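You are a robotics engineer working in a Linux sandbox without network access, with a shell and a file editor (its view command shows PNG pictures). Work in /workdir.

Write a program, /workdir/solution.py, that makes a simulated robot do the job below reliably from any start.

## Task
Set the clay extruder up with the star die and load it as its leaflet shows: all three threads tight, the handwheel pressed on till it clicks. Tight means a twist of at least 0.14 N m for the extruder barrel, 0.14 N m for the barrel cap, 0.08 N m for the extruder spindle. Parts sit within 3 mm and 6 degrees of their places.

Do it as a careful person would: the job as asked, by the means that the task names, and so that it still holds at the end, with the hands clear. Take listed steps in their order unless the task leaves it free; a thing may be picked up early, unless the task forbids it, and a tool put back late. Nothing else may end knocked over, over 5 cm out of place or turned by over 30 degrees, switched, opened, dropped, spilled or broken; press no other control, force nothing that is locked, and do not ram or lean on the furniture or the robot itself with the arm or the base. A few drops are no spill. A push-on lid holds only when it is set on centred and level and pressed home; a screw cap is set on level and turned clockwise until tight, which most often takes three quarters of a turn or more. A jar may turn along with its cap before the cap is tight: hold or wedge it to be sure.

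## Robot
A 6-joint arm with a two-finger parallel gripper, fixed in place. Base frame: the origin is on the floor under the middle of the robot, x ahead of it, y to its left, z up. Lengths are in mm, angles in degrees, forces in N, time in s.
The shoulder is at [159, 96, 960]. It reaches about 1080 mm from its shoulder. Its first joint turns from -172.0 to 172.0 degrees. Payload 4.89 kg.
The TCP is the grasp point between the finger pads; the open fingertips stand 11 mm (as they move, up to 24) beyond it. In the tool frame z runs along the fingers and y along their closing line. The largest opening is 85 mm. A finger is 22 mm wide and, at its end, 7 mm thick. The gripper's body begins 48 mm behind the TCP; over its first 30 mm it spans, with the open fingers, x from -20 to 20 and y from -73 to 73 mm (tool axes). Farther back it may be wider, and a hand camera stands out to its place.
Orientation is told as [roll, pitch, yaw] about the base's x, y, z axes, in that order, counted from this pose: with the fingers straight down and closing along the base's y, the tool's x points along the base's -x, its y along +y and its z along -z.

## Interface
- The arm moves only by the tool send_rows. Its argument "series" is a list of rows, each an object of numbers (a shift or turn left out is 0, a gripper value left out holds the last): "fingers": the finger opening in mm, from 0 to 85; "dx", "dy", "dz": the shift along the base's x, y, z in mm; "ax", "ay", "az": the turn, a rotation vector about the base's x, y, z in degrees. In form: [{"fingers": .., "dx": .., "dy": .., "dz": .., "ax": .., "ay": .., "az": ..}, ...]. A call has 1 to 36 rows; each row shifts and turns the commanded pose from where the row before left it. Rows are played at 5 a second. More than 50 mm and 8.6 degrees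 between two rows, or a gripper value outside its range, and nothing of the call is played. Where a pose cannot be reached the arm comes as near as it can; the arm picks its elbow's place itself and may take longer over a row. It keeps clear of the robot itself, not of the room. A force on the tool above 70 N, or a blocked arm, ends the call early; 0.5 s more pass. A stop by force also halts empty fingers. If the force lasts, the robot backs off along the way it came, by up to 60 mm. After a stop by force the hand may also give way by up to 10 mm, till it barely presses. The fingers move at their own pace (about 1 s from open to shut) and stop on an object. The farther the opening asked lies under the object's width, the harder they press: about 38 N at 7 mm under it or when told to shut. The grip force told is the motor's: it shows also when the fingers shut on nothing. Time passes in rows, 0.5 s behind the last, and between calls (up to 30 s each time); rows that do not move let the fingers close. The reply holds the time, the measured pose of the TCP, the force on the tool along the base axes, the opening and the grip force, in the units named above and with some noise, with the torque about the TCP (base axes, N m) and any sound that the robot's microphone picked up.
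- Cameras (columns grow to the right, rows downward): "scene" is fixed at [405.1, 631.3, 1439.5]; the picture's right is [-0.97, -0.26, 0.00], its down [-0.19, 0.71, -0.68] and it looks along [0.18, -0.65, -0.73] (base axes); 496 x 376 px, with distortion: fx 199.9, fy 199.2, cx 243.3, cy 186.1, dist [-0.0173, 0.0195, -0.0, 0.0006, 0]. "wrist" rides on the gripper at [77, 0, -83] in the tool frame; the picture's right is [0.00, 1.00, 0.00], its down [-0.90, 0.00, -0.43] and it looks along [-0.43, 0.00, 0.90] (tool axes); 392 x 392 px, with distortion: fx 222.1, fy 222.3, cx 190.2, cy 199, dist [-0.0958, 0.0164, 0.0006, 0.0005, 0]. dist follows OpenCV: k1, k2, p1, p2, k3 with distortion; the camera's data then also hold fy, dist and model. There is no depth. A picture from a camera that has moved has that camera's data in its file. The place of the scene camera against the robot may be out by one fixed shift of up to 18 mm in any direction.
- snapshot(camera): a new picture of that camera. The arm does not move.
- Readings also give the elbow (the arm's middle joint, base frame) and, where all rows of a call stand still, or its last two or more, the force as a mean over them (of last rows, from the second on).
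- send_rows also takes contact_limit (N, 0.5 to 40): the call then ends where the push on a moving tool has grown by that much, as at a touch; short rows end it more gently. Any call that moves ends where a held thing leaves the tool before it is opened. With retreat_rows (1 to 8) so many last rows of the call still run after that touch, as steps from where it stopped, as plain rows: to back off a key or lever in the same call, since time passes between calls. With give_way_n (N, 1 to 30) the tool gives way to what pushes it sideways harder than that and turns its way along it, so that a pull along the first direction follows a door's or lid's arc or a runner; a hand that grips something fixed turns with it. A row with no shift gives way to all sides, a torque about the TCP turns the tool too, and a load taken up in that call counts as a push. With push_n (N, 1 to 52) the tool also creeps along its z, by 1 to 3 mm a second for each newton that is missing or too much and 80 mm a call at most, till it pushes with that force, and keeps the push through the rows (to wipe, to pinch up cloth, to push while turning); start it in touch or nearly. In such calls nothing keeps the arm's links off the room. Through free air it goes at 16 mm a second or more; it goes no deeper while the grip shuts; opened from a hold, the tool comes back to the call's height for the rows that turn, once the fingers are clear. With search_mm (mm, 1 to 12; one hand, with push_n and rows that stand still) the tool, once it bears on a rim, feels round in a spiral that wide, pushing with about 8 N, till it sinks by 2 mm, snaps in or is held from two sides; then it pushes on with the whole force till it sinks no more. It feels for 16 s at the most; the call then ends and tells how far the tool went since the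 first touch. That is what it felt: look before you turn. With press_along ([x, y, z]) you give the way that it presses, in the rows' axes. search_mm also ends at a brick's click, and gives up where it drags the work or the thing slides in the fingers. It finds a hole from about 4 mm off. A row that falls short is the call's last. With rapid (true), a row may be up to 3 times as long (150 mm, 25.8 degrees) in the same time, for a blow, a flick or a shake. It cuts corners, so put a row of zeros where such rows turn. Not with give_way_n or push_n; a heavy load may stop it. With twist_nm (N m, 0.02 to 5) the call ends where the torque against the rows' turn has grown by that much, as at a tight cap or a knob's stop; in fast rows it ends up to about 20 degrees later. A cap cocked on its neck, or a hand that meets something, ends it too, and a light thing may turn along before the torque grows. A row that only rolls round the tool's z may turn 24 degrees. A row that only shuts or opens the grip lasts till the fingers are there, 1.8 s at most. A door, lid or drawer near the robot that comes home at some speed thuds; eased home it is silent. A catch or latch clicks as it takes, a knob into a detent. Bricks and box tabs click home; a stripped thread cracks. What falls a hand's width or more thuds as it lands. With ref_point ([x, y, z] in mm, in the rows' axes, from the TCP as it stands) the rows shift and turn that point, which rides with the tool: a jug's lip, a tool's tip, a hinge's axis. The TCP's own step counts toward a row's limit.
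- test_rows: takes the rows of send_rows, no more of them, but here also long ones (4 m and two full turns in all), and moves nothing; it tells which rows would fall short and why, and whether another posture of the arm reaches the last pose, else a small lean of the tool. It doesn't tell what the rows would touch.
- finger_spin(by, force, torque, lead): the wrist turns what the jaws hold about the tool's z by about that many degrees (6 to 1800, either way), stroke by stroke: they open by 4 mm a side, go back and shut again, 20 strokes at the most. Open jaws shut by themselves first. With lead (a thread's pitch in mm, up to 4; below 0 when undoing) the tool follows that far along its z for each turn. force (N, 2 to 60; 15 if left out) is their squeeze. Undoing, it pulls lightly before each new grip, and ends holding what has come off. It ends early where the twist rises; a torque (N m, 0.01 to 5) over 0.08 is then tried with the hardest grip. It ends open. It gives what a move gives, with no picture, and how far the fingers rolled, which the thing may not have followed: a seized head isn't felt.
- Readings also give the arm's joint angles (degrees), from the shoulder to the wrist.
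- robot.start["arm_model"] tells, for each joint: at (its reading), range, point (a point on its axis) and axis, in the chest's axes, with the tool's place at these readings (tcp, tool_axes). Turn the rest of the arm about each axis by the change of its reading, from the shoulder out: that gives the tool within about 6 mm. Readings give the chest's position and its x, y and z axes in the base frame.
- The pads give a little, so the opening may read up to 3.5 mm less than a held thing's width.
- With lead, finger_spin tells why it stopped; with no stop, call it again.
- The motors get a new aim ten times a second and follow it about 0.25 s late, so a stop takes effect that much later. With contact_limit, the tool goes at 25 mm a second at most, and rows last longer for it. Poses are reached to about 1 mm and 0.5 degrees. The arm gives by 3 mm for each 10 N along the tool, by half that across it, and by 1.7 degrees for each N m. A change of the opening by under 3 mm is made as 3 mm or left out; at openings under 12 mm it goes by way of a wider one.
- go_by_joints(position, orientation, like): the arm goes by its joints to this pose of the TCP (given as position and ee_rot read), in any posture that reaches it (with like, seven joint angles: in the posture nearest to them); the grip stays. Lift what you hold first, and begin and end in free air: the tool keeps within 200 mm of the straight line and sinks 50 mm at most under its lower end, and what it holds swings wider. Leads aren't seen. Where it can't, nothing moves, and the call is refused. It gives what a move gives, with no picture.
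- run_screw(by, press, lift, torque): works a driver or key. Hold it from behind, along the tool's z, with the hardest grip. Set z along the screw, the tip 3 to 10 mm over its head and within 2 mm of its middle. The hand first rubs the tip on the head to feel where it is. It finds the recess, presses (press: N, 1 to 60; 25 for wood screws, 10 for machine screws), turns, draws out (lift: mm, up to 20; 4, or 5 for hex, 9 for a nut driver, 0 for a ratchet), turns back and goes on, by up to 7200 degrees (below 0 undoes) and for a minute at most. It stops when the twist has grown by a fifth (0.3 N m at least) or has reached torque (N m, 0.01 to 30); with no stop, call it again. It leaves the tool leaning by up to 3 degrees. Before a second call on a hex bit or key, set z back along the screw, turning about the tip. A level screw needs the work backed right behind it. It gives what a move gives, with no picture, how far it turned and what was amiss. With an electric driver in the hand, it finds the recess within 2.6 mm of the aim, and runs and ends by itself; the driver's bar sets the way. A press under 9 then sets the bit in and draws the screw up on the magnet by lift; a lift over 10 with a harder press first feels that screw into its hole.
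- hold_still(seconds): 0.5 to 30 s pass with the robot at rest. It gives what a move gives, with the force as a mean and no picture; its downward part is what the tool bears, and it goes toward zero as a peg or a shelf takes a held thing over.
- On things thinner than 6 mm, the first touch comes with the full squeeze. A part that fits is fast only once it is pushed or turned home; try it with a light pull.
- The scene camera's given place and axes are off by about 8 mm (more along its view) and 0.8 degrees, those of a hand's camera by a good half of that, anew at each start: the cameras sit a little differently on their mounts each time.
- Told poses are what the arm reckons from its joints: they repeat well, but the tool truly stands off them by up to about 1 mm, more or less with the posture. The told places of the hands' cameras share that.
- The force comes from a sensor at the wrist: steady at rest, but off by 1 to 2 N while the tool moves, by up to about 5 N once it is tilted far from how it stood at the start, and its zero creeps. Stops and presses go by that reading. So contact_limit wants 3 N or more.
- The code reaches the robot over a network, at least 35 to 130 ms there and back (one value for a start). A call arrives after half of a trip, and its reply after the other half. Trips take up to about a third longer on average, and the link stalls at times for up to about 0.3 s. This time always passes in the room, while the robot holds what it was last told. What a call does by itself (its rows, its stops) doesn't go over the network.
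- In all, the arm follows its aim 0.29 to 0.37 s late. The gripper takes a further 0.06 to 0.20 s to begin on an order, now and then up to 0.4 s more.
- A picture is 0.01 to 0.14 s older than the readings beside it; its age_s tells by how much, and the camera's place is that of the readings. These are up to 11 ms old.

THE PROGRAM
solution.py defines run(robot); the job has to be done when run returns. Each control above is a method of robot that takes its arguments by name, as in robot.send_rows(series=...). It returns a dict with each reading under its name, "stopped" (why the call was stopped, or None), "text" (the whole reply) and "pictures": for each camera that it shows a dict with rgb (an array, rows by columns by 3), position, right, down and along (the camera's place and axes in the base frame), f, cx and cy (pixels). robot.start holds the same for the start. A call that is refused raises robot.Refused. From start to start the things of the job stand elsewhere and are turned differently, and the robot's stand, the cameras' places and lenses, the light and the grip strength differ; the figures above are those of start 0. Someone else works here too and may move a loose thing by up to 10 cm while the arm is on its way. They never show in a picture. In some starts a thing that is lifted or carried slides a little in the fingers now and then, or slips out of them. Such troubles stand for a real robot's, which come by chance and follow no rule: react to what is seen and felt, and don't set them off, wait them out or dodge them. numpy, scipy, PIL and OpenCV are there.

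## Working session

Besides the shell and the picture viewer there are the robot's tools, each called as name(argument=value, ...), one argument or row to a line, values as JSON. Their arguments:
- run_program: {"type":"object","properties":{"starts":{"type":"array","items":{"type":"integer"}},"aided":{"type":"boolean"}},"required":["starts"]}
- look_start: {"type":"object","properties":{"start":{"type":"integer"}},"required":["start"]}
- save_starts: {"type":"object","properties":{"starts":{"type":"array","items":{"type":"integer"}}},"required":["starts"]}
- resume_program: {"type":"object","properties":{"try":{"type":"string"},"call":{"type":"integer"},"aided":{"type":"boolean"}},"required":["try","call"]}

Start 0 reads:
time_s: 0.0
position: [532.9, -293.4, 1072.6]
ee_rot: [0.0, 0.0, 0.0]
force: [0.0, 0.0, 0.0]
torque: [0.0, 0.0, 0.0]
width: 85.2
grip_force: 0.0
joint angles: [-45.8, 7.3, 0.0, 92.6, 99.9, 90.0, -45.8]
elbow: [102.1, -34.0, 1381.9]
chest position: [-0.2, 0.1, 960.0]
chest axes: [[1.0, 0.0, 0.0], [0.0, 1.0, 0.0], [0.0, 0.0, 1.0]]
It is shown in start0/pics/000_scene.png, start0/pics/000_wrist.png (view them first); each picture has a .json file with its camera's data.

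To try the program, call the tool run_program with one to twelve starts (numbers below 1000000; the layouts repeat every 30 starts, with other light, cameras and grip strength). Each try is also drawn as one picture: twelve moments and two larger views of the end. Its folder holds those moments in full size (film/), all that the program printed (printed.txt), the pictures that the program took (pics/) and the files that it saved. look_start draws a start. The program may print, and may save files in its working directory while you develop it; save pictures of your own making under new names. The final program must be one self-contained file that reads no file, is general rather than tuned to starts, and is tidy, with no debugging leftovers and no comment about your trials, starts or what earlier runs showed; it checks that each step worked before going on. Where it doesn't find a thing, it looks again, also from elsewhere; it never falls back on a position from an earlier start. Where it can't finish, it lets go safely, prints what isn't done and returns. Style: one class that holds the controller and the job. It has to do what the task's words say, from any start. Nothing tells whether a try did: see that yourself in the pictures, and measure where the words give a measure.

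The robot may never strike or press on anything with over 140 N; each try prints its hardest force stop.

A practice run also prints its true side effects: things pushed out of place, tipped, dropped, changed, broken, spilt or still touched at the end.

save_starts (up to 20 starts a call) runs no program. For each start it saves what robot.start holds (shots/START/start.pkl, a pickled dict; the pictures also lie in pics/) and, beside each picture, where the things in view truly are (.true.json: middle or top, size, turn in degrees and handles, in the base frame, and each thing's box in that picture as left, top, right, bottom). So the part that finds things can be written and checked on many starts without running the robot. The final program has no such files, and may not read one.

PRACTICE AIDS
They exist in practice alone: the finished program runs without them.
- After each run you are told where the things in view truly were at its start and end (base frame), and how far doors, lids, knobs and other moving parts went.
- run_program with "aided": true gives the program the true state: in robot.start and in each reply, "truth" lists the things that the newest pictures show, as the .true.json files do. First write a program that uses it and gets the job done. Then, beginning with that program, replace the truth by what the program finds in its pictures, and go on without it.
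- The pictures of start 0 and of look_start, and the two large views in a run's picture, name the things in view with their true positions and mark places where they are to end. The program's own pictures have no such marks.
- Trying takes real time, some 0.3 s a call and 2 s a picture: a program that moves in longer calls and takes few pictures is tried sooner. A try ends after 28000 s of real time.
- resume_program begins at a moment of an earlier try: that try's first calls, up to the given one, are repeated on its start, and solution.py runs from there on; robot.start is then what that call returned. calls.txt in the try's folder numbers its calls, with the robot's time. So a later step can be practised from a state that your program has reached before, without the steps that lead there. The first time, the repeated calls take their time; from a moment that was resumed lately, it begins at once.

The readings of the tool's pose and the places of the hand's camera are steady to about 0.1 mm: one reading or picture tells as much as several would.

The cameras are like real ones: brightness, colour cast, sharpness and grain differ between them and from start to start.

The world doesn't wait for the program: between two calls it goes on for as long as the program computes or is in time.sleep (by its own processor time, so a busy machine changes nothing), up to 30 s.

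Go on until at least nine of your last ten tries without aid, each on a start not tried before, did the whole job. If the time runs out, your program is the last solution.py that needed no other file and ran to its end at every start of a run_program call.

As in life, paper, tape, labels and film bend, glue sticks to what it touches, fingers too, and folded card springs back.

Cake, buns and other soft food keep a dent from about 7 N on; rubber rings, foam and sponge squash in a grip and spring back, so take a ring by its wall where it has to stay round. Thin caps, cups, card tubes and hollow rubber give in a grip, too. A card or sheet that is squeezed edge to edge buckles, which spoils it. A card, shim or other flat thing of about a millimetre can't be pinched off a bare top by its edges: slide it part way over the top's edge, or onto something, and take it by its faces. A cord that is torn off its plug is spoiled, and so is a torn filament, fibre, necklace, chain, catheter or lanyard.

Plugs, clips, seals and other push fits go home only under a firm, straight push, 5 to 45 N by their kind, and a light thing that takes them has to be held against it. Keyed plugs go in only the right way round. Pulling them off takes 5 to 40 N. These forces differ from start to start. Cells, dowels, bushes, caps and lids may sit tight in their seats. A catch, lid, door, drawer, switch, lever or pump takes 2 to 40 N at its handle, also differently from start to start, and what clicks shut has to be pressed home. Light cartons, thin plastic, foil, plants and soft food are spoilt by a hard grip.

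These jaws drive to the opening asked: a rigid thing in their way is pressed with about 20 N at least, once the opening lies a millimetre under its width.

```bash
cd /workdir; ls -laR . | head -50; cat start0/pics/*.json; nproc; free -g; python3 -V; pip list 2>/dev/null
```

```text
.:
total 16
drwxr-xr-x  4 agent agent 4096 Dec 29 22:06 .
drwxr-xr-x 22 root  root  4096 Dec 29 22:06 ..
drwxr-xr-x  2 agent agent 4096 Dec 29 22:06 pics
drwxr-xr-x  3 agent agent 4096 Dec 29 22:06 start0

./pics:
total 8
drwxr-xr-x 2 agent agent 4096 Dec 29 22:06 .
drwxr-xr-x 4 agent agent 4096 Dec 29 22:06 ..

./start0:
total 12
drwxr-xr-x 3 agent agent 4096 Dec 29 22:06 .
drwxr-xr-x 4 agent agent 4096 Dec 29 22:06 ..
drwxr-xr-x 2 agent agent 4096 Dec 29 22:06 pics

./start0/pics:
total 504
drwxr-xr-x 2 agent agent   4096 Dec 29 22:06 .
drwxr-xr-x 3 agent agent   4096 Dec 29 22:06 ..
-rw-r--r-- 1 agent agent    273 Jan  1  1970 000_scene.json
-rw-r--r-- 1 agent agent 266034 Jan  1  1970 000_scene.png
-rw-r--r-- 1 agent agent    272 Jan  1  1970 000_wrist.json
-rw-r--r-- 1 agent agent 231234 Jan  1  1970 000_wrist.png
{"position": [405.1, 631.3, 1439.5], "right": [-0.9651, -0.2618, 0.0], "down": [-0.1924, 0.7093, -0.6782], "along": [0.1776, -0.6545, -0.7349], "f": 199.9, "cx": 243.3, "cy": 186.1, "fy": 199.2, "dist": [-0.0173, 0.0195, -0.0, 0.0006, 0], "model": "radial", "age_s": 0.142}{"position": [456.0, -293.2, 1156.0], "right": [0.0011, 1.0, -0.0009], "down": [0.9019, -0.0005, 0.432], "along": [0.432, -0.0014, -0.9019], "f": 222.1, "cx": 190.2, "cy": 199.0, "fy": 222.3, "dist": [-0.0958, 0.0164, 0.0006, 0.0005, 0], "model": "radial", "age_s": 0.121}2
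               total        used        free      shared  buff/cache   available
Mem:               3           0           3           0           0           3
Swap:              0           0           0
Python 3.13.15
```

View /workdir/start0/pics/000_scene.png

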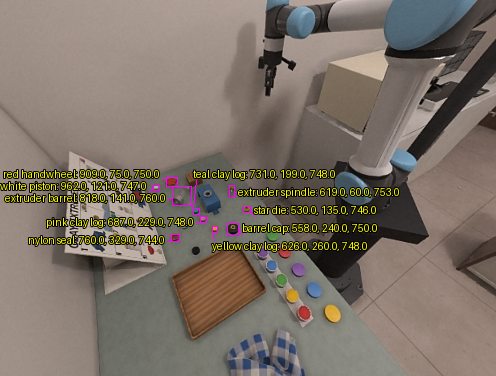

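View /workdir/start0/pics/000_wrist.png

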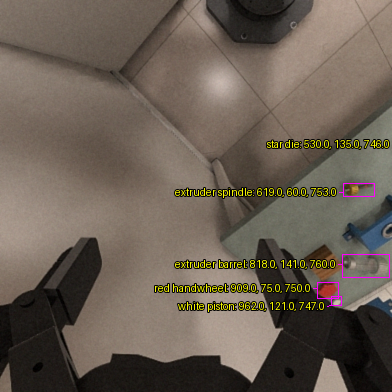

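save_starts(
  starts=[0,1,2,3,4,5,6,7,8,9,10,11,12,13,14,15,16,17,18,19],
)

```text
shots/0: start.pkl, pics/000_scene.true.json, pics/000_wrist.true.json
shots/1: start.pkl, pics/000_scene.true.json, pics/000_wrist.true.json
shots/2: start.pkl, pics/000_scene.true.json, pics/000_wrist.true.json
shots/3: start.pkl, pics/000_scene.true.json, pics/000_wrist.true.json
shots/4: start.pkl, pics/000_scene.true.json, pics/000_wrist.true.json
shots/5: start.pkl, pics/000_scene.true.json, pics/000_wrist.true.json
shots/6: start.pkl, pics/000_scene.true.json, pics/000_wrist.true.json
shots/7: start.pkl, pics/000_scene.true.json, pics/000_wrist.true.json
shots/8: start.pkl, pics/000_scene.true.json, pics/000_wrist.true.json
shots/9: start.pkl, pics/000_scene.true.json, pics/000_wrist.true.json
shots/10: start.pkl, pics/000_scene.true.json, pics/000_wrist.true.json
shots/11: start.pkl, pics/000_scene.true.json, pics/000_wrist.true.json
shots/12: start.pkl, pics/000_scene.true.json, pics/000_wrist.true.json
shots/13: start.pkl, pics/000_scene.true.json, pics/000_wrist.true.json
shots/14: start.pkl, pics/000_scene.true.json, pics/000_wrist.true.json
shots/15: start.pkl, pics/000_scene.true.json, pics/000_wrist.true.json
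shots/16: start.pkl, pics/000_scene.true.json, pics/000_wrist.true.json
shots/17: start.pkl, pics/000_scene.true.json, pics/000_wrist.true.json
shots/18: start.pkl, pics/000_scene.true.json, pics/000_wrist.true.json
shots/19: start.pkl, pics/000_scene.true.json, pics/000_wrist.true.json
```

look_start(
  start=1,
)

```text
time_s: 0.0
position: [490.0, 401.3, 1078.7]
ee_rot: [0.0, 0.0, 0.0]
force: [0.0, 0.0, 0.0]
torque: [0.0, 0.0, 0.0]
width: 85.3
grip_force: 0.0
joint angles: [29.8, 11.5, 0.0, 86.7, 98.2, 90.0, 29.9]
elbow: [130.0, 48.0, 1377.0]
chest position: [0.0, -0.0, 960.1]
chest axes: [[1.0, 0.0, 0.0], [0.0, 1.0, 0.0], [0.0, 0.0, 1.0]]
pictures: runs/002_start1/pics/000_scene.png, runs/002_start1/pics/000_wrist.png
```

```bash
cd /workdir; ls -R shots/0 runs; cat shots/0/pics/000_scene.true.json; echo; cat shots/0/pics/000_wrist.true.json; python3 -c "
import pickle
d=pickle.load(open('shots/0/start.pkl','rb'))
for k,v in d.items():
    if k!='pictures': print(k,':',v)
for k,v in d['pictures'].items(): print(k,{a:b for a,b in v.items() if a!='rgb'})
"; python3 -c "
import cv2,scipy,numpy,PIL; print(cv2.__version__,scipy.__version__,numpy.__version__,PIL.__version__)"; python3 -c "import torch"; python3 -c "import sklearn"; python3 -c "import matplotlib"; which gcc g++ cc
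```

```text
runs:
002_start1

runs/002_start1:
pics

runs/002_start1/pics:
000_scene.json
000_scene.png
000_wrist.json
000_wrist.png

shots/0:
pics
start.pkl

shots/0/pics:
000_scene.json
000_scene.png
000_scene.true.json
000_wrist.json
000_wrist.png
000_wrist.true.json
{"time_s": 0.0, "things": [{"name": "star die", "centre": [530.0, 135.0, 746.0], "size": [28.0, 28.0, 13.0], "yaw": 60.0, "tilt": 0, "foot_top_z": [740.0, 753.0], "box": [243, 206, 250, 212]}, {"name": "nylon seal", "centre": [760.0, 329.0, 744.0], "size": [28.0, 28.0, 9.0], "yaw": 124.0, "tilt": 0, "foot_top_z": [740.0, 749.0], "box": [171, 234, 179, 241]}, {"name": "pink clay log", "centre": [687.0, 229.0, 748.0], "size": [21.0, 21.0, 16.0], "yaw": 117.0, "tilt": 0, "foot_top_z": [740.0, 756.0], "box": [200, 216, 206, 222]}, {"name": "yellow clay log", "centre": [626.0, 260.0, 748.0], "size": [21.0, 21.0, 16.0], "yaw": -90.0, "tilt": 0, "foot_top_z": [740.0, 756.0], "box": [212, 226, 217, 232]}, {"name": "teal clay log", "centre": [731.0, 199.0, 748.0], "size": [21.0, 21.0, 16.0], "yaw": -142.0, "tilt": 0, "foot_top_z": [740.0, 756.0], "box": [193, 208, 199, 214]}, {"name": "white piston", "centre": [962.0, 121.0, 747.0], "size": [22.0, 22.0, 14.0], "yaw": -86.0, "tilt": 0, "foot_top_z": [740.0, 754.0], "box": [153, 185, 159, 190]}, {"name": "extruder barrel", "centre": [818.0, 141.0, 760.0], "size": [46.0, 46.0, 90.0], "yaw": -94.0, "tilt": 96, "foot_top_z": [733.0, 788.0], "box": [172, 186, 191, 205]}, {"name": "barrel cap", "centre": [558.0, 240.0, 750.0], "size": [42.0, 42.0, 20.0], "yaw": 177.0, "tilt": 0, "foot_top_z": [740.0, 760.0], "box": [227, 223, 238, 235]}, {"name": "extruder spindle", "centre": [619.0, 60.0, 753.0], "size": [26.0, 26.0, 63.0], "yaw": 103.0, "tilt": 90, "foot_top_z": [740.0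, 766.0], "box": [229, 185, 234, 197]}, {"name": "red handwheel", "centre": [909.0, 75.0, 750.0], "size": [54.0, 48.0, 21.0], "yaw": 156.0, "tilt": 0, "foot_top_z": [740.0, 761.0], "box": [166, 177, 177, 186]}]}
{"time_s": 0.0, "things": [{"name": "star die", "centre": [530.0, 135.0, 746.0], "size": [28.0, 28.0, 13.0], "yaw": 60.0, "tilt": 0, "foot_top_z": [740.0, 753.0], "box": [394, 137, 404, 154]}, {"name": "nylon seal", "centre": [760.0, 329.0, 744.0], "size": [28.0, 28.0, 9.0], "yaw": 124.0, "tilt": 0, "foot_top_z": [740.0, 749.0]}, {"name": "pink clay log", "centre": [687.0, 229.0, 748.0], "size": [21.0, 21.0, 16.0], "yaw": 117.0, "tilt": 0, "foot_top_z": [740.0, 756.0]}, {"name": "yellow clay log", "centre": [626.0, 260.0, 748.0], "size": [21.0, 21.0, 16.0], "yaw": -90.0, "tilt": 0, "foot_top_z": [740.0, 756.0]}, {"name": "teal clay log", "centre": [731.0, 199.0, 748.0], "size": [21.0, 21.0, 16.0], "yaw": -142.0, "tilt": 0, "foot_top_z": [740.0, 756.0]}, {"name": "white piston", "centre": [962.0, 121.0, 747.0], "size": [22.0, 22.0, 14.0], "yaw": -86.0, "tilt": 0, "foot_top_z": [740.0, 754.0], "box": [331, 296, 341, 305]}, {"name": "extruder barrel", "centre": [818.0, 141.0, 760.0], "size": [46.0, 46.0, 90.0], "yaw": -94.0, "tilt": 96, "foot_top_z": [733.0, 788.0], "box": [342, 254, 389, 277]}, {"name": "barrel cap", "centre": [558.0, 240.0, 750.0], "size": [42.0, 42.0, 20.0], "yaw": 177.0, "tilt": 0, "foot_top_z": [740.0, 760.0]}, {"name": "extruder spindle", "centre": [619.0, 60.0, 753.0], "size": [26.0, 26.0, 63.0], "yaw": 103.0, "tilt": 90, "foot_top_z": [740.0, 766.0], "box": [343, 183, 374, 196]}, {"name": "red handwheel", "centre": [909.0, 75.0, 750.0], "size": [54.0, 48.0, 21.0], "yaw": 156.0, "tilt": 0, "foot_top_z": [740.0, 761.0], "box": [317, 282, 338,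 298]}]}stopped : None
text : time_s: 0.0
position: [532.9, -293.4, 1072.6]
ee_rot: [0.0, 0.0, 0.0]
force: [0.0, 0.0, 0.0]
torque: [0.0, 0.0, 0.0]
width: 85.2
grip_force: 0.0
joint angles: [-45.8, 7.3, 0.0, 92.6, 99.9, 90.0, -45.8]
elbow: [102.1, -34.0, 1381.9]
chest position: [-0.2, 0.1, 960.0]
chest axes: [[1.0, 0.0, 0.0], [0.0, 1.0, 0.0], [0.0, 0.0, 1.0]]
time_s : 0.0
position : [532.9, -293.4, 1072.6]
ee_rot : [0.0, 0.0, 0.0]
force : [0.0, 0.0, 0.0]
torque : [0.0, 0.0, 0.0]
width : 85.2
grip_force : 0.0
joint angles : [-45.8, 7.3, 0.0, 92.6, 99.9, 90.0, -45.8]
elbow : [102.1, -34.0, 1381.9]
chest position : [-0.2, 0.1, 960.0]
chest axes : [[1.0, 0.0, 0.0], [0.0, 1.0, 0.0], [0.0, 0.0, 1.0]]
arm_model : {'at': [-45.77, 7.25, 0.0, 92.61, 99.9, 90.01, -45.77], 'range': [[-170.0, 170.0], [-95.0, 112.0], [0.0, 0.0], [2.0, 164.0], [-66.0, 273.0], [-170.0, 170.0], [-175.0, 175.0]], 'point': [[60.0, 0.0, 0.0], [158.9, 96.3, 0.0], [158.9, 96.3, 0.0], [102.5, -33.6, 421.6], [371.8, -310.3, 354.5], [462.8, -221.7, 354.5], [532.6, -293.4, 254.5]], 'axis': [[0.0, 0.0, 1.0], [0.7165, 0.6975, 0.0], [0.0, 0.0, 0.0], [0.7165, 0.6975, 0.0], [-0.7165, -0.6975, 0.0], [-0.6975, 0.7165, -0.0007], [0.0003, -0.0006, -1.0]], 'slides': [False, False, False, False, False, False, False], 'tcp': [532.7, -293.5, 112.5], 'tool_axes': [[-1.0, 0.0, -0.0003], [0.0, 1.0, -0.0006], [0.0003, -0.0006, -1.0]]}
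scene {'position': array([ 405.1,  631.3, 1439.5]), 'right': array([-0.9651, -0.2618,  0.    ]), 'down': array([-0.1924,  0.7093, -0.6782]), 'along': array([ 0.1776, -0.6545, -0.7349]), 'f': 199.9, 'cx': 243.3, 'cy': 186.1, 'fy': 199.2, 'dist': array([-0.0173,  0.0195, -0.    ,  0.0006,  0.    ]), 'model': 'radial', 'age_s': 0.142}
wrist {'position': array([ 456. , -293.2, 1156. ]), 'right': array([ 1.1e-03,  1.0e+00, -9.0e-04]), 'down': array([ 9.019e-01, -5.000e-04,  4.320e-01]), 'along': array([ 0.432 , -0.0014, -0.9019]), 'f': 222.1, 'cx': 190.2, 'cy': 199.0, 'fy': 222.3, 'dist': array([-0.0958,  0.0164,  0.0006,  0.0005,  0.    ]), 'model': 'radial', 'age_s': 0.121}
4.12.0 1.16.1 2.3.5 12.3.0Traceback (most recent call last):
  File "<string>", line 1, in <module>
    import torch
ModuleNotFoundError: No module named 'torch'
Traceback (most recent call last):
  File "<string>", line 1, in <module>
    import sklearn
ModuleNotFoundError: No module named 'sklearn'
Traceback (most recent call last):
  File "<string>", line 1, in <module>
    import matplotlib
ModuleNotFoundError: No module named 'matplotlib'
which: no gcc in (/usr/local/sbin:/usr/local/bin:/usr/sbin:/usr/bin:/sbin:/bin)
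which: no g++ in (/usr/local/sbin:/usr/local/bin:/usr/sbin:/usr/bin:/sbin:/bin)
which: no cc in (/usr/local/sbin:/usr/local/bin:/usr/sbin:/usr/bin:/sbin:/bin)
```

View /workdir/runs/002_start1/pics/000_scene.png

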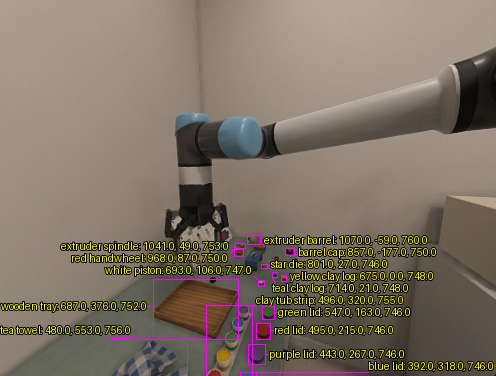

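```bash
cd /workdir; mkdir -p tmp; cat > tmp/mont.py <<'E'
import pickle,cv2,numpy as np,json,sys
ims=[]
for s in range(20):
    d=pickle.load(open(f'shots/{s}/start.pkl','rb'))
    p=d['pictures']['scene']
    im=p['rgb'][:,:,::-1].copy()
    print(s,im.shape,d['pictures']['wrist']['rgb'].shape,p['position'],p['along'],p['f'],d['position'],d['ee_rot'],d['chest position'],d['pictures']['wrist']['f'],d['pictures']['wrist']['position']-np.array(d['position']))
    im=cv2.resize(im,(496,376))
    cv2.putText(im,str(s),(5,25),0,0.8,(0,0,255),2)
    ims.append(im)
cv2.imwrite('tmp/m1.png',np.vstack([np.hstack(ims[i*3:i*3+3]) for i in range(3)]))
cv2.imwrite('tmp/m2.png',np.vstack([np.hstack(ims[9+i*3:9+i*3+3]) for i in range(3)]))
for s in range(20):
    t=json.load(open(f'shots/{s}/pics/000_scene.true.json'))
    print(s,[(x['name'][:12],[int(v) for v in x['centre']]) for x in t['things']])
E
python3 tmp/mont.py
```

```text
0 (376, 496, 3) (392, 392, 3) [ 405.1  631.3 1439.5] [ 0.1776 -0.6545 -0.7349] 199.9 [532.9, -293.4, 1072.6] [0.0, 0.0, 0.0] [-0.2, 0.1, 960.0] 222.1 [-76.9   0.2  83.4]
1 (376, 496, 3) (392, 392, 3) [  75.5  488.2 1296. ] [ 0.8961 -0.4137 -0.1608] 189.2 [490.0, 401.3, 1078.7] [0.0, 0.0, 0.0] [0.0, -0.0, 960.1] 222.1 [-76.5  -0.6  83.2]
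2 (376, 496, 3) (392, 392, 3) [  75.8  488.2 1297.8] [ 0.9054 -0.4136 -0.0955] 199.0 [389.3, -267.4, 1065.0] [0.0, 0.0, 0.0] [0.1, -0.1, 960.0] 222.1 [-76.6  -0.2  81.9]
3 (376, 496, 3) (392, 392, 3) [  71.  -638.2 1445.3] [ 0.7372  0.4136 -0.5343] 263.8 [443.3, -212.3, 1100.2] [-0.1, 0.1, 0.1] [0.1, -0.0, 960.1] 222.1 [-77.4  -0.4  83.3]
4 (376, 496, 3) (392, 392, 3) [ 413.9 -491.4 1277.2] [ 0.4877  0.3041 -0.8183] 178.7 [637.8, -26.0, 1015.9] [0.0, 0.0, 0.0] [-0.1, 0.0, 960.1] 222.1 [-76.3   0.   83.4]
5 (376, 496, 3) (392, 392, 3) [ 225.2  484.5 1437.2] [ 0.1839 -0.5448 -0.8181] 265.0 [571.6, 302.3, 1074.9] [0.0, -0.1, 0.1] [-0.1, -0.1, 960.1] 222.1 [-77.4  -0.2  83.4]
6 (376, 496, 3) (392, 392, 3) [ 236.8 -479.4 1290.3] [ 0.5889  0.7237 -0.3599] 199.9 [390.5, 365.8, 1018.2] [0.0, 0.0, 0.0] [0.2, -0.2, 960.1] 222.1 [-77.1   0.3  83.2]
7 (376, 496, 3) (392, 392, 3) [ 237.4  634.7 1283.9] [ 0.6109 -0.5357 -0.5829] 230.4 [560.3, 1.8, 1037.2] [0.0, 0.0, 0.0] [-0.0, -0.0, 960.0] 222.1 [-76.1   0.2  83.3]
8 (376, 496, 3) (392, 392, 3) [  55.5  631.6 1439.5] [ 0.1953 -0.6458 -0.7381] 200.7 [553.2, 88.8, 1077.8] [0.0, 0.0, 0.0] [0.0, -0.1, 960.1] 222.1 [-76.9   0.7  83.2]
9 (376, 496, 3) (392, 392, 3) [ 241.8 -483.7 1292.2] [ 0.7648  0.5734 -0.2937] 216.9 [478.2, 235.2, 1001.6] [0.0, 0.1, -0.1] [-0.1, -0.0, 959.9] 222.1 [-76.    0.1  82.8]
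10 (376, 496, 3) (392, 392, 3) [ 241.   498.4 1441.3] [ 0.7358 -0.0552 -0.675 ] 195.0 [560.6, 7.3, 1075.7] [0.0, -0.1, 0.0] [0.0, -0.1, 960.1] 222.1 [-76.9  -0.3  83.5]
11 (376, 496, 3) (392, 392, 3) [  69.5  497.3 1279.9] [ 0.6849 -0.0947 -0.7225] 239.1 [424.2, 400.2, 1054.1] [0.0, -0.1, 0.0] [-0.0, 0.1, 959.9] 222.1 [-77.3  -0.3  83.4]
12 (376, 496, 3) (392, 392, 3) [ 235.6  643.  1277.8] [ 0.5478 -0.2475 -0.7991] 198.2 [516.7, 351.4, 1057.6] [0.0, 0.0, 0.0] [-0.0, -0.0, 959.8] 222.1 [-77.1   0.3  83.4]
13 (376, 496, 3) (392, 392, 3) [ 399.5  488.6 1434.4] [-0.019  -0.3988 -0.9168] 250.7 [318.5, 439.9, 1023.9] [0.1, 0.2, -0.2] [-0.1, 0.1, 960.0] 222.1 [-76.4   0.8  83.3]
14 (376, 496, 3) (392, 392, 3) [  64.3  507.6 1437. ] [ 0.5024  0.2658 -0.8228] 213.5 [433.5, 372.9, 1062.3] [0.0, 0.0, 0.0] [-0.1, 0.0, 960.0] 222.1 [-77.1   0.2  83.2]
15 (376, 496, 3) (392, 392, 3) [ 409.5  483.2 1439.6] [ 0.3343 -0.5914 -0.7339] 221.1 [567.5, -257.2, 1095.5] [-0.1, 0.1, 0.2] [0.2, -0.1, 960.1] 222.1 [-76.9   0.1  83.4]
16 (376, 496, 3) (392, 392, 3) [  76.4  493.5 1292.2] [ 0.9287 -0.2293 -0.2914] 235.1 [450.6, 392.1, 1009.4] [0.0, 0.0, 0.0] [-0.2, -0.1, 960.0] 222.1 [-76.9  -0.1  83.1]
17 (376, 496, 3) (392, 392, 3) [  68.4  641.4 1440.5] [ 0.6453 -0.3007 -0.7023] 239.6 [548.1, -52.5, 1040.6] [0.0, 0.0, 0.0] [-0.1, 0.1, 960.0] 222.1 [-76.5   0.1  83.2]
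18 (376, 496, 3) (392, 392, 3) [ 236.4  640.1 1279.5] [ 0.5775 -0.348  -0.7385] 237.2 [361.6, 373.1, 1076.1] [0.0, 0.0, 0.0] [0.0, 0.1, 960.1] 222.1 [-76.7  -0.7  83.4]
19 (376, 496, 3) (392, 392, 3) [ 415.6  630.8 1446.3] [ 0.5468 -0.6724 -0.4988] 228.5 [627.9, -55.0, 1004.0] [0.1, 0.1, -0.1] [0.1, 0.1, 960.1] 222.1 [-76.9   0.4  83.5]
0 [('star die', [530, 135, 746]), ('nylon seal', [760, 329, 744]), ('pink clay lo', [687, 229, 748]), ('yellow clay ', [626, 260, 748]), ('teal clay lo', [731, 199, 748]), ('white piston', [962, 121, 747]), ('extruder bar', [818, 141, 760]), ('barrel cap', [558, 240, 750]), ('extruder spi', [619, 60, 753]), ('red handwhee', [909, 75, 750])]
1 [('star die', [801, 27, 746]), ('nylon seal', [833, -71, 744]), ('yellow clay ', [675, 0, 748]), ('teal clay lo', [714, 21, 748]), ('white piston', [693, 106, 747]), ('extruder bar', [1070, -59, 760]), ('barrel cap', [857, -177, 750]), ('extruder spi', [1041, 49, 753]), ('red handwhee', [968, 87, 750]), ('clay tub str', [496, 320, 755]), ('blue lid', [392, 318, 746]), ('tea towel', [480, 553, 756]), ('purple lid', [443, 267, 746]), ('red lid', [495, 215, 746]), ('wooden tray', [687, 376, 752]), ('green lid', [547, 163, 746])]
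2 [('star die', [955, -88, 746]), ('nylon seal', [659, -213, 744]), ('pink clay lo', [617, -4, 748]), ('yellow clay ', [644, -66, 748]), ('teal clay lo', [544, 1, 748]), ('white piston', [727, 151, 747]), ('extruder bar', [878, 57, 760]), ('barrel cap', [579, 66, 750]), ('extruder spi', [710, -147, 753]), ('red handwhee', [827, -27, 750])]
3 [('star die', [948, -22, 746]), ('nylon seal', [770, 153, 744]), ('pink clay lo', [699, -114, 748]), ('yellow clay ', [965, -176, 748]), ('teal clay lo', [636, 138, 748]), ('white piston', [843, -170, 747]), ('extruder bar', [700, 92, 760]), ('barrel cap', [811, -227, 750]), ('extruder spi', [602, 36, 753]), ('red handwhee', [1019, -49, 750])]
4 [('star die', [388, -444, 746]), ('nylon seal', [724, -296, 744]), ('pink clay lo', [394, -541, 748]), ('yellow clay ', [488, -403, 748]), ('teal clay lo', [607, -306, 748]), ('white piston', [561, -661, 747]), ('extruder bar', [707, -415, 760]), ('barrel cap', [413, -237, 750]), ('extruder spi', [685, -520, 753]), ('red handwhee', [611, -399, 750]), ('wooden tray', [652, -70, 752]), ('clay tub str', [477, 25, 755]), ('hair die', [672, -215, 746]), ('tea towel', [631, 202, 756]), ('red lid', [402, -48, 746]), ('purple lid', [402, 25, 746])]
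5 [('star die', [664, 27, 746]), ('nylon seal', [892, 120, 744]), ('pink clay lo', [584, 193, 748]), ('yellow clay ', [610, 57, 748]), ('teal clay lo', [519, 143, 748]), ('white piston', [460, 169, 747]), ('extruder bar', [761, -74, 760]), ('barrel cap', [831, 144, 750]), ('extruder spi', [758, 172, 753]), ('red handwhee', [641, 251, 750]), ('hair die', [663, 359, 746]), ('wooden tray', [546, 447, 752]), ('green lid', [405, 234, 746]), ('ribbon die', [747, 274, 746]), ('red lid', [354, 286, 746]), ('clay tub str', [355, 390, 755])]
6 [('star die', [591, 261, 746]), ('nylon seal', [742, 271, 744]), ('pink clay lo', [620, -51, 748]), ('yellow clay ', [731, -112, 748]), ('teal clay lo', [670, -64, 748]), ('white piston', [556, -5, 747]), ('extruder bar', [737, 162, 760]), ('barrel cap', [534, 61, 750]), ('extruder spi', [509, 194, 753]), ('red handwhee', [627, 37, 750]), ('clay tub str', [284, 390, 755]), ('wooden tray', [475, 447, 752]), ('red lid', [283, 286, 746]), ('green lid', [334, 234, 746]), ('purple lid', [231, 337, 746]), ('hair die', [592, 359, 746])]
7 [('star die', [870, 101, 746]), ('nylon seal', [627, 164, 744]), ('pink clay lo', [674, 35, 748]), ('yellow clay ', [782, -151, 748]), ('teal clay lo', [542, 116, 748]), ('white piston', [622, 9, 747]), ('extruder bar', [971, 88, 760]), ('barrel cap', [777, 123, 750]), ('extruder spi', [887, -73, 753]), ('red handwhee', [727, -37, 750]), ('green lid', [441, 199, 746]), ('spindle bloc', [846, -2, 758]), ('red lid', [389, 250, 746]), ('ribbon die', [783, 238, 746])]
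8 [('star die', [677, 243, 746]), ('nylon seal', [917, -106, 744]), ('yellow clay ', [610, 64, 748]), ('teal clay lo', [778, -51, 748]), ('white piston', [736, -77, 747]), ('extruder bar', [626, 150, 760]), ('barrel cap', [808, 11, 750]), ('extruder spi', [726, 87, 753]), ('red handwhee', [776, 220, 750]), ('green lid', [511, 199, 746]), ('red lid', [460, 250, 746]), ('purple lid', [408, 302, 746]), ('clay tub str', [461, 355, 755])]
9 [('star die', [806, 279, 746]), ('nylon seal', [827, -20, 744]), ('pink clay lo', [768, 23, 748]), ('yellow clay ', [677, 149, 748]), ('teal clay lo', [691, -4, 748]), ('white piston', [656, 99, 747]), ('extruder bar', [891, 116, 760]), ('barrel cap', [905, -129, 750]), ('extruder spi', [1032, 51, 753]), ('red handwhee', [930, 199, 750]), ('red lid', [460, 250, 746]), ('green lid', [511, 199, 746]), ('purple lid', [408, 302, 746]), ('clay tub str', [461, 355, 755]), ('blue lid', [356, 354, 746]), ('wooden tray', [652, 412, 752])]
10 [('star die', [773, 228, 746]), ('nylon seal', [590, 150, 744]), ('pink clay lo', [595, 46, 748]), ('yellow clay ', [769, 345, 748]), ('teal clay lo', [709, 303, 748]), ('white piston', [534, 106, 747]), ('extruder bar', [616, 247, 760]), ('barrel cap', [489, 221, 750]), ('extruder spi', [879, 100, 753]), ('red handwhee', [965, 78, 750]), ('spindle bloc', [811, 33, 758]), ('green lid', [405, 234, 746])]
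11 [('star die', [398, 453, 746]), ('nylon seal', [528, 440, 744]), ('pink clay lo', [426, 534, 748]), ('yellow clay ', [473, 656, 748]), ('teal clay lo', [301, 513, 748]), ('white piston', [266, 721, 747]), ('extruder bar', [335, 644, 760]), ('barrel cap', [633, 735, 750]), ('extruder spi', [229, 549, 753]), ('red handwhee', [503, 509, 750]), ('spindle bloc', [550, 597, 758]), ('green lid', [121, 452, 746])]
12 [('star die', [212, 559, 746]), ('nylon seal', [279, 396, 744]), ('pink clay lo', [418, 622, 748]), ('yellow clay ', [624, 375, 748]), ('teal clay lo', [323, 570, 748]), ('white piston', [628, 461, 747]), ('extruder bar', [446, 537, 760]), ('barrel cap', [375, 362, 750]), ('extruder spi', [460, 419, 753]), ('red handwhee', [574, 599, 750]), ('spindle bloc', [550, 497, 758])]
13 [('star die', [852, 57, 746]), ('nylon seal', [447, 187, 744]), ('pink clay lo', [790, 209, 748]), ('yellow clay ', [521, 85, 748]), ('teal clay lo', [566, 212, 748]), ('white piston', [510, 27, 747]), ('extruder bar', [748, 138, 760]), ('barrel cap', [615, -2, 750]), ('extruder spi', [686, -62, 753]), ('red handwhee', [649, 190, 750]), ('clay tub str', [319, 355, 755]), ('blue lid', [215, 354, 746]), ('tea towel', [303, 589, 756]), ('purple lid', [266, 302, 746]), ('red lid', [318, 250, 746]), ('wooden tray', [510, 412, 752])]
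14 [('star die', [502, 438, 746]), ('nylon seal', [394, 456, 744]), ('pink clay lo', [457, 574, 748]), ('yellow clay ', [314, 433, 748]), ('teal clay lo', [479, 377, 748]), ('white piston', [304, 543, 747]), ('extruder bar', [358, 679, 760]), ('barrel cap', [546, 363, 750]), ('extruder spi', [537, 552, 753]), ('red handwhee', [645, 678, 750]), ('green lid', [221, 352, 746]), ('spindle bloc', [650, 497, 758]), ('ribbon die', [435, 622, 746]), ('hair die', [315, 622, 746]), ('red lid', [148, 352, 746])]
15 [('star die', [733, 211, 746]), ('nylon seal', [864, 166, 744]), ('pink clay lo', [653, -10, 748]), ('yellow clay ', [624, 225, 748]), ('teal clay lo', [581, 55, 748]), ('white piston', [626, -80, 747]), ('extruder bar', [912, 93, 760]), ('barrel cap', [411, 151, 750]), ('extruder spi', [494, 170, 753]), ('red handwhee', [702, -126, 750])]
16 [('star die', [608, 126, 746]), ('nylon seal', [857, -36, 744]), ('pink clay lo', [643, 190, 748]), ('yellow clay ', [697, 220, 748]), ('teal clay lo', [707, 77, 748]), ('white piston', [512, 90, 747]), ('extruder bar', [654, -25, 760]), ('barrel cap', [785, 58, 750]), ('extruder spi', [913, 5, 753]), ('red handwhee', [644, -128, 750]), ('wooden tray', [511, 341, 752]), ('clay tub str', [320, 284, 755]), ('tea towel', [303, 518, 756]), ('hair die', [627, 252, 746]), ('purple lid', [267, 231, 746]), ('red lid', [318, 180, 746])]
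17 [('star die', [577, 11, 746]), ('nylon seal', [538, 64, 744]), ('pink clay lo', [608, -47, 748]), ('yellow clay ', [755, -223, 748]), ('teal clay lo', [641, 24, 748]), ('white piston', [670, 107, 747]), ('extruder bar', [910, -128, 760]), ('barrel cap', [832, 108, 750]), ('extruder spi', [942, -32, 753]), ('red handwhee', [915, 74, 750]), ('green lid', [441, 128, 746]), ('red lid', [389, 180, 746]), ('spindle bloc', [846, -73, 758]), ('ribbon die', [783, 168, 746])]
18 [('star die', [417, 402, 746]), ('nylon seal', [228, 416, 744]), ('pink clay lo', [467, 394, 748]), ('yellow clay ', [638, 460, 748]), ('teal clay lo', [309, 533, 748]), ('white piston', [581, 321, 747]), ('extruder bar', [396, 546, 760]), ('barrel cap', [537, 595, 750]), ('extruder spi', [284, 409, 753]), ('red handwhee', [453, 646, 750]), ('spindle bloc', [550, 497, 758]), ('green lid', [121, 352, 746]), ('ribbon die', [335, 622, 746]), ('hair die', [215, 622, 746])]
19 [('star die', [495, -392, 746]), ('extruder bar', [433, -310, 760]), ('barrel cap', [485, -535, 750]), ('extruder spi', [411, -727, 753]), ('red handwhee', [592, -362, 750]), ('wooden tray', [652, -170, 752]), ('clay tub str', [477, -75, 755]), ('tea towel', [631, 102, 756]), ('purple lid', [402, -75, 746]), ('blue lid', [402, -2, 746]), ('red lid', [402, -148, 746]), ('hair die', [672, -315, 746]), ('green lid', [402, -221, 746])]
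```

View /workdir/tmp/m1.png

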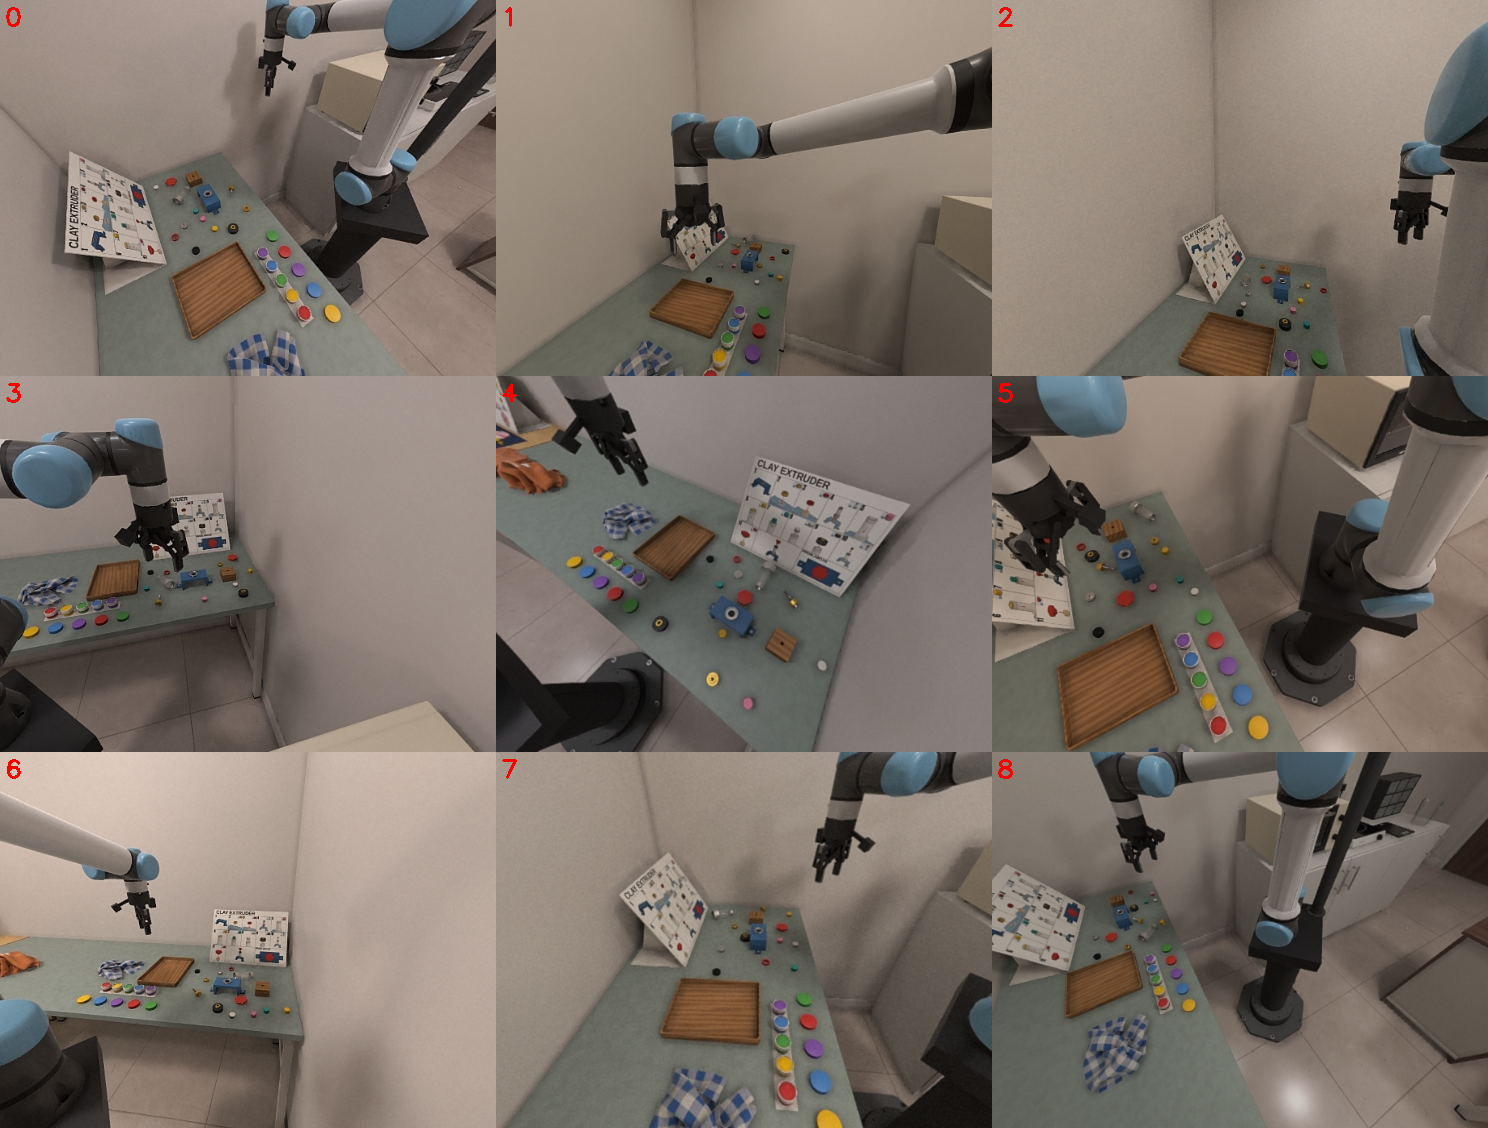

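View /workdir/tmp/m2.png

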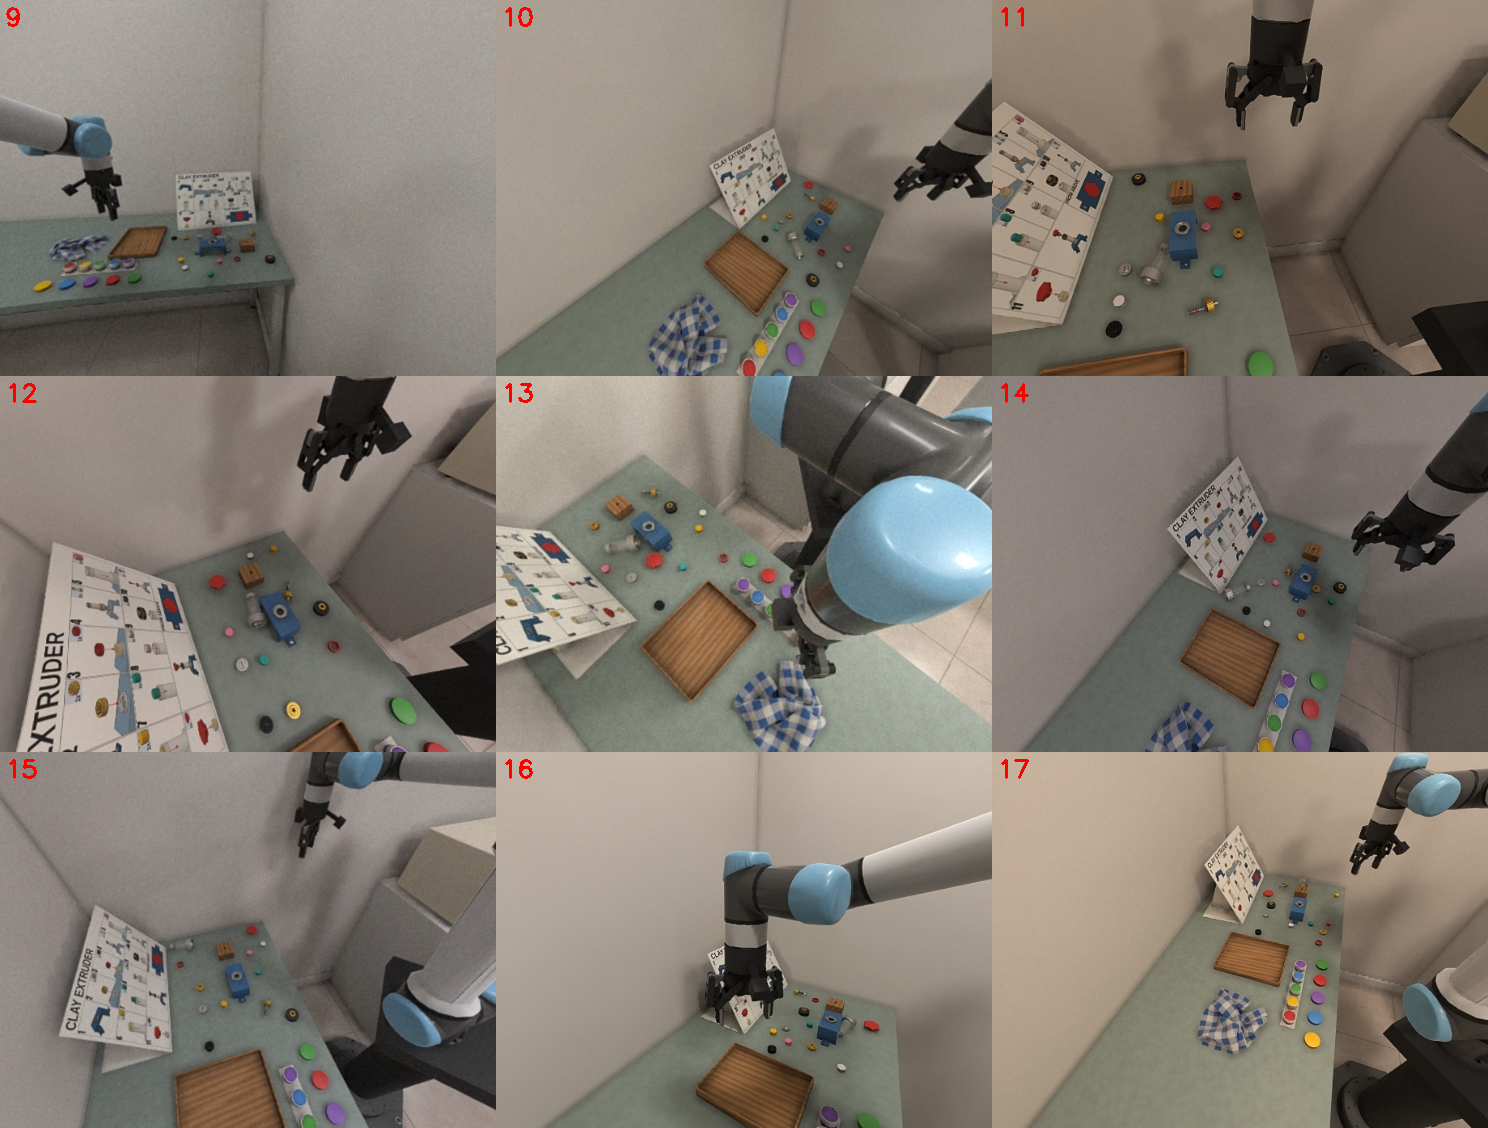

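save_starts(
  starts=[20,21,22,23,24,25,26,27,28,29],
)

```text
shots/20: start.pkl, pics/000_scene.true.json, pics/000_wrist.true.json
shots/21: start.pkl, pics/000_scene.true.json, pics/000_wrist.true.json
shots/22: start.pkl, pics/000_scene.true.json, pics/000_wrist.true.json
shots/23: start.pkl, pics/000_scene.true.json, pics/000_wrist.true.json
shots/24: start.pkl, pics/000_scene.true.json, pics/000_wrist.true.json
shots/25: start.pkl, pics/000_scene.true.json, pics/000_wrist.true.json
shots/26: start.pkl, pics/000_scene.true.json, pics/000_wrist.true.json
shots/27: start.pkl, pics/000_scene.true.json, pics/000_wrist.true.json
shots/28: start.pkl, pics/000_scene.true.json, pics/000_wrist.true.json
shots/29: start.pkl, pics/000_scene.true.json, pics/000_wrist.true.json
```

```bash
cd /workdir; cat > tmp/util.py <<'E'
import numpy as np, cv2, pickle, json
def K(p): return np.array([[p['f'],0,p['cx']],[0,p.get('fy',p['f']),p['cy']],[0,0,1]],float)
def ray(p,uv):
    uv=np.array(uv,float).reshape(-1,1,2)
    n=cv2.undistortPoints(uv,K(p),np.array(p['dist'],float)).reshape(-1,2)
    return n[:,:1]*np.array(p['right'])+n[:,1:]*np.array(p['down'])+np.array(p['along'])
def hit(p,uv,z):
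    r=ray(p,uv);o=np.array(p['position'])
    return o+r*((z-o[2])/r[:,2:])
def proj(p,X):
    X=np.array(X,float).reshape(-1,3)-np.array(p['position'])
    R=np.array([p['right'],p['down'],p['along']]);c=X@R.T
    x=c[:,0]/c[:,2];y=c[:,1]/c[:,2];k1,k2,p1,p2,k3=p['dist'];r2=x*x+y*y
    s=1+k1*r2+k2*r2*r2+k3*r2**3
    xd=x*s+2*p1*x*y+p2*(r2+2*x*x);yd=y*s+p1*(r2+2*y*y)+2*p2*x*y
    return np.stack([p['f']*xd+p['cx'],p.get('fy',p['f'])*yd+p['cy']],1)
def load(s): return pickle.load(open(f'/workdir/shots/{s}/start.pkl','rb'))
E
cd tmp; python3 -c "
from util import *
p=load(4)['pictures']['scene']
print(hit(p,[(235,160),(367,222),(237,245),(286,268),(272,376)],740))
cv2.imwrite('a.png',cv2.resize(p['rgb'][:,:,::-1],None,fx=3,fy=3,interpolation=cv2.INTER_CUBIC))
print(open('../shots/4/pics/000_scene.true.json').read())
"
```

```text
[[ 827.40352536 -193.46962057  740.        ]
 [ 824.54209203 -705.42221545  740.        ]
 [ 541.0639408  -389.90645759  740.        ]
 [ 559.64024184 -540.46028208  740.        ]
 [ 351.99066208 -600.48658115  740.        ]]
{"time_s": 0.0, "things": [{"name": "star die", "centre": [388.0, -444.0, 746.0], "size": [28.0, 28.0, 13.0], "yaw": 89.0, "tilt": 0, "foot_top_z": [740.0, 753.0], "box": [211, 296, 222, 310]}, {"name": "nylon seal", "centre": [724.0, -296.0, 744.0], "size": [28.0, 28.0, 9.0], "yaw": 117.0, "tilt": 0, "foot_top_z": [740.0, 749.0], "box": [237, 180, 245, 187]}, {"name": "pink clay log", "centre": [394.0, -541.0, 748.0], "size": [21.0, 21.0, 16.0], "yaw": 65.0, "tilt": 0, "foot_top_z": [740.0, 756.0], "box": [247, 322, 256, 334]}, {"name": "yellow clay log", "centre": [488.0, -403.0, 748.0], "size": [21.0, 21.0, 16.0], "yaw": 104.0, "tilt": 0, "foot_top_z": [740.0, 756.0], "box": [223, 253, 230, 262]}, {"name": "teal clay log",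 "centre": [607.0, -306.0, 748.0], "size": [21.0, 21.0, 16.0], "yaw": -116.0, "tilt": 0, "foot_top_z": [740.0, 756.0], "box": [221, 205, 227, 213]}, {"name": "white piston", "centre": [561.0, -661.0, 747.0], "size": [22.0, 22.0, 14.0], "yaw": -40.0, "tilt": 0, "foot_top_z": [740.0, 754.0], "box": [320, 284, 331, 295]}, {"name": "extruder barrel", "centre": [707.0, -415.0, 760.0], "size": [46.0, 46.0, 90.0], "yaw": -175.0, "tilt": 96, "foot_top_z": [733.0, 788.0], "box": [258, 185, 280, 214]}, {"name": "barrel cap", "centre": [413.0, -237.0, 750.0], "size": [42.0, 42.0, 20.0], "yaw": -124.0, "tilt": 0, "foot_top_z": [740.0, 760.0], "box": [156, 240, 173, 256]}, {"name": "extruder spindle", "centre": [685.0, -520.0, 753.0], "size": [26.0, 26.0, 63.0], "yaw": 62.0, "tilt": 90, "foot_top_z": [740.0, 766.0], "box": [288, 214, 303, 232]}, {"name": "red handwheel", "centre": [611.0, -399.0, 750.0], "size": [54.0, 48.0, 21.0], "yaw": 89.0, "tilt": 0, "foot_top_z": [740.0, 761.0], "box": [241, 214, 257, 230]}, {"name": "wooden tray", "centre": [652.0, -70.0, 752.0], "size": [190.0, 245.0, 25.0], "yaw": -90.0, "tilt": 0, "foot_top_z": [740.0, 765.0], "box": [136, 138, 219, 206]}, {"name": "clay tub strip", "centre": [477.0, 25.0, 755.0], "size": [256.0, 44.0, 30.0], "yaw": -90.0, "tilt": 0, "foot_top_z": [740.0, 770.0], "box": [96, 169, 156, 214]}, {"name": "hair die", "centre": [672.0, -215.0, 746.0], "size": [28.0, 28.0, 13.0], "yaw": -90.0, "tilt": 0, "foot_top_z": [740.0, 753.0], "box": [210, 179, 218, 187]}, {"name": "tea towel", "centre": [631.0, 202.0, 756.0], "corners": [[717.0, 265.0, 753.0], [591.0, 278.0, 753.0], [542.0, 145.0, 757.0], [703.0, 96.0, 752.0]], "top_z": 799.0, "own_corners": [[636.0, 240.0, 741.0], [542.0, 145.0, 757.0], [600.0, 107.0, 741.0], [698.0, 286.0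, 742.0]], "lies_open": 0.29, "box": [107, 126, 159, 164]}, {"name": "red lid", "centre": [402.0, -48.0, 746.0], "size": [43.0, 43.0, 12.0], "yaw": -90.0, "tilt": 0, "foot_top_z": [740.0, 752.0], "box": [111, 211, 128, 225]}, {"name": "purple lid", "centre": [402.0, 25.0, 746.0], "size": [43.0, 43.0, 12.0], "yaw": -90.0, "tilt": 0, "foot_top_z": [740.0, 752.0], "box": [97, 200, 113, 214]}]}
```

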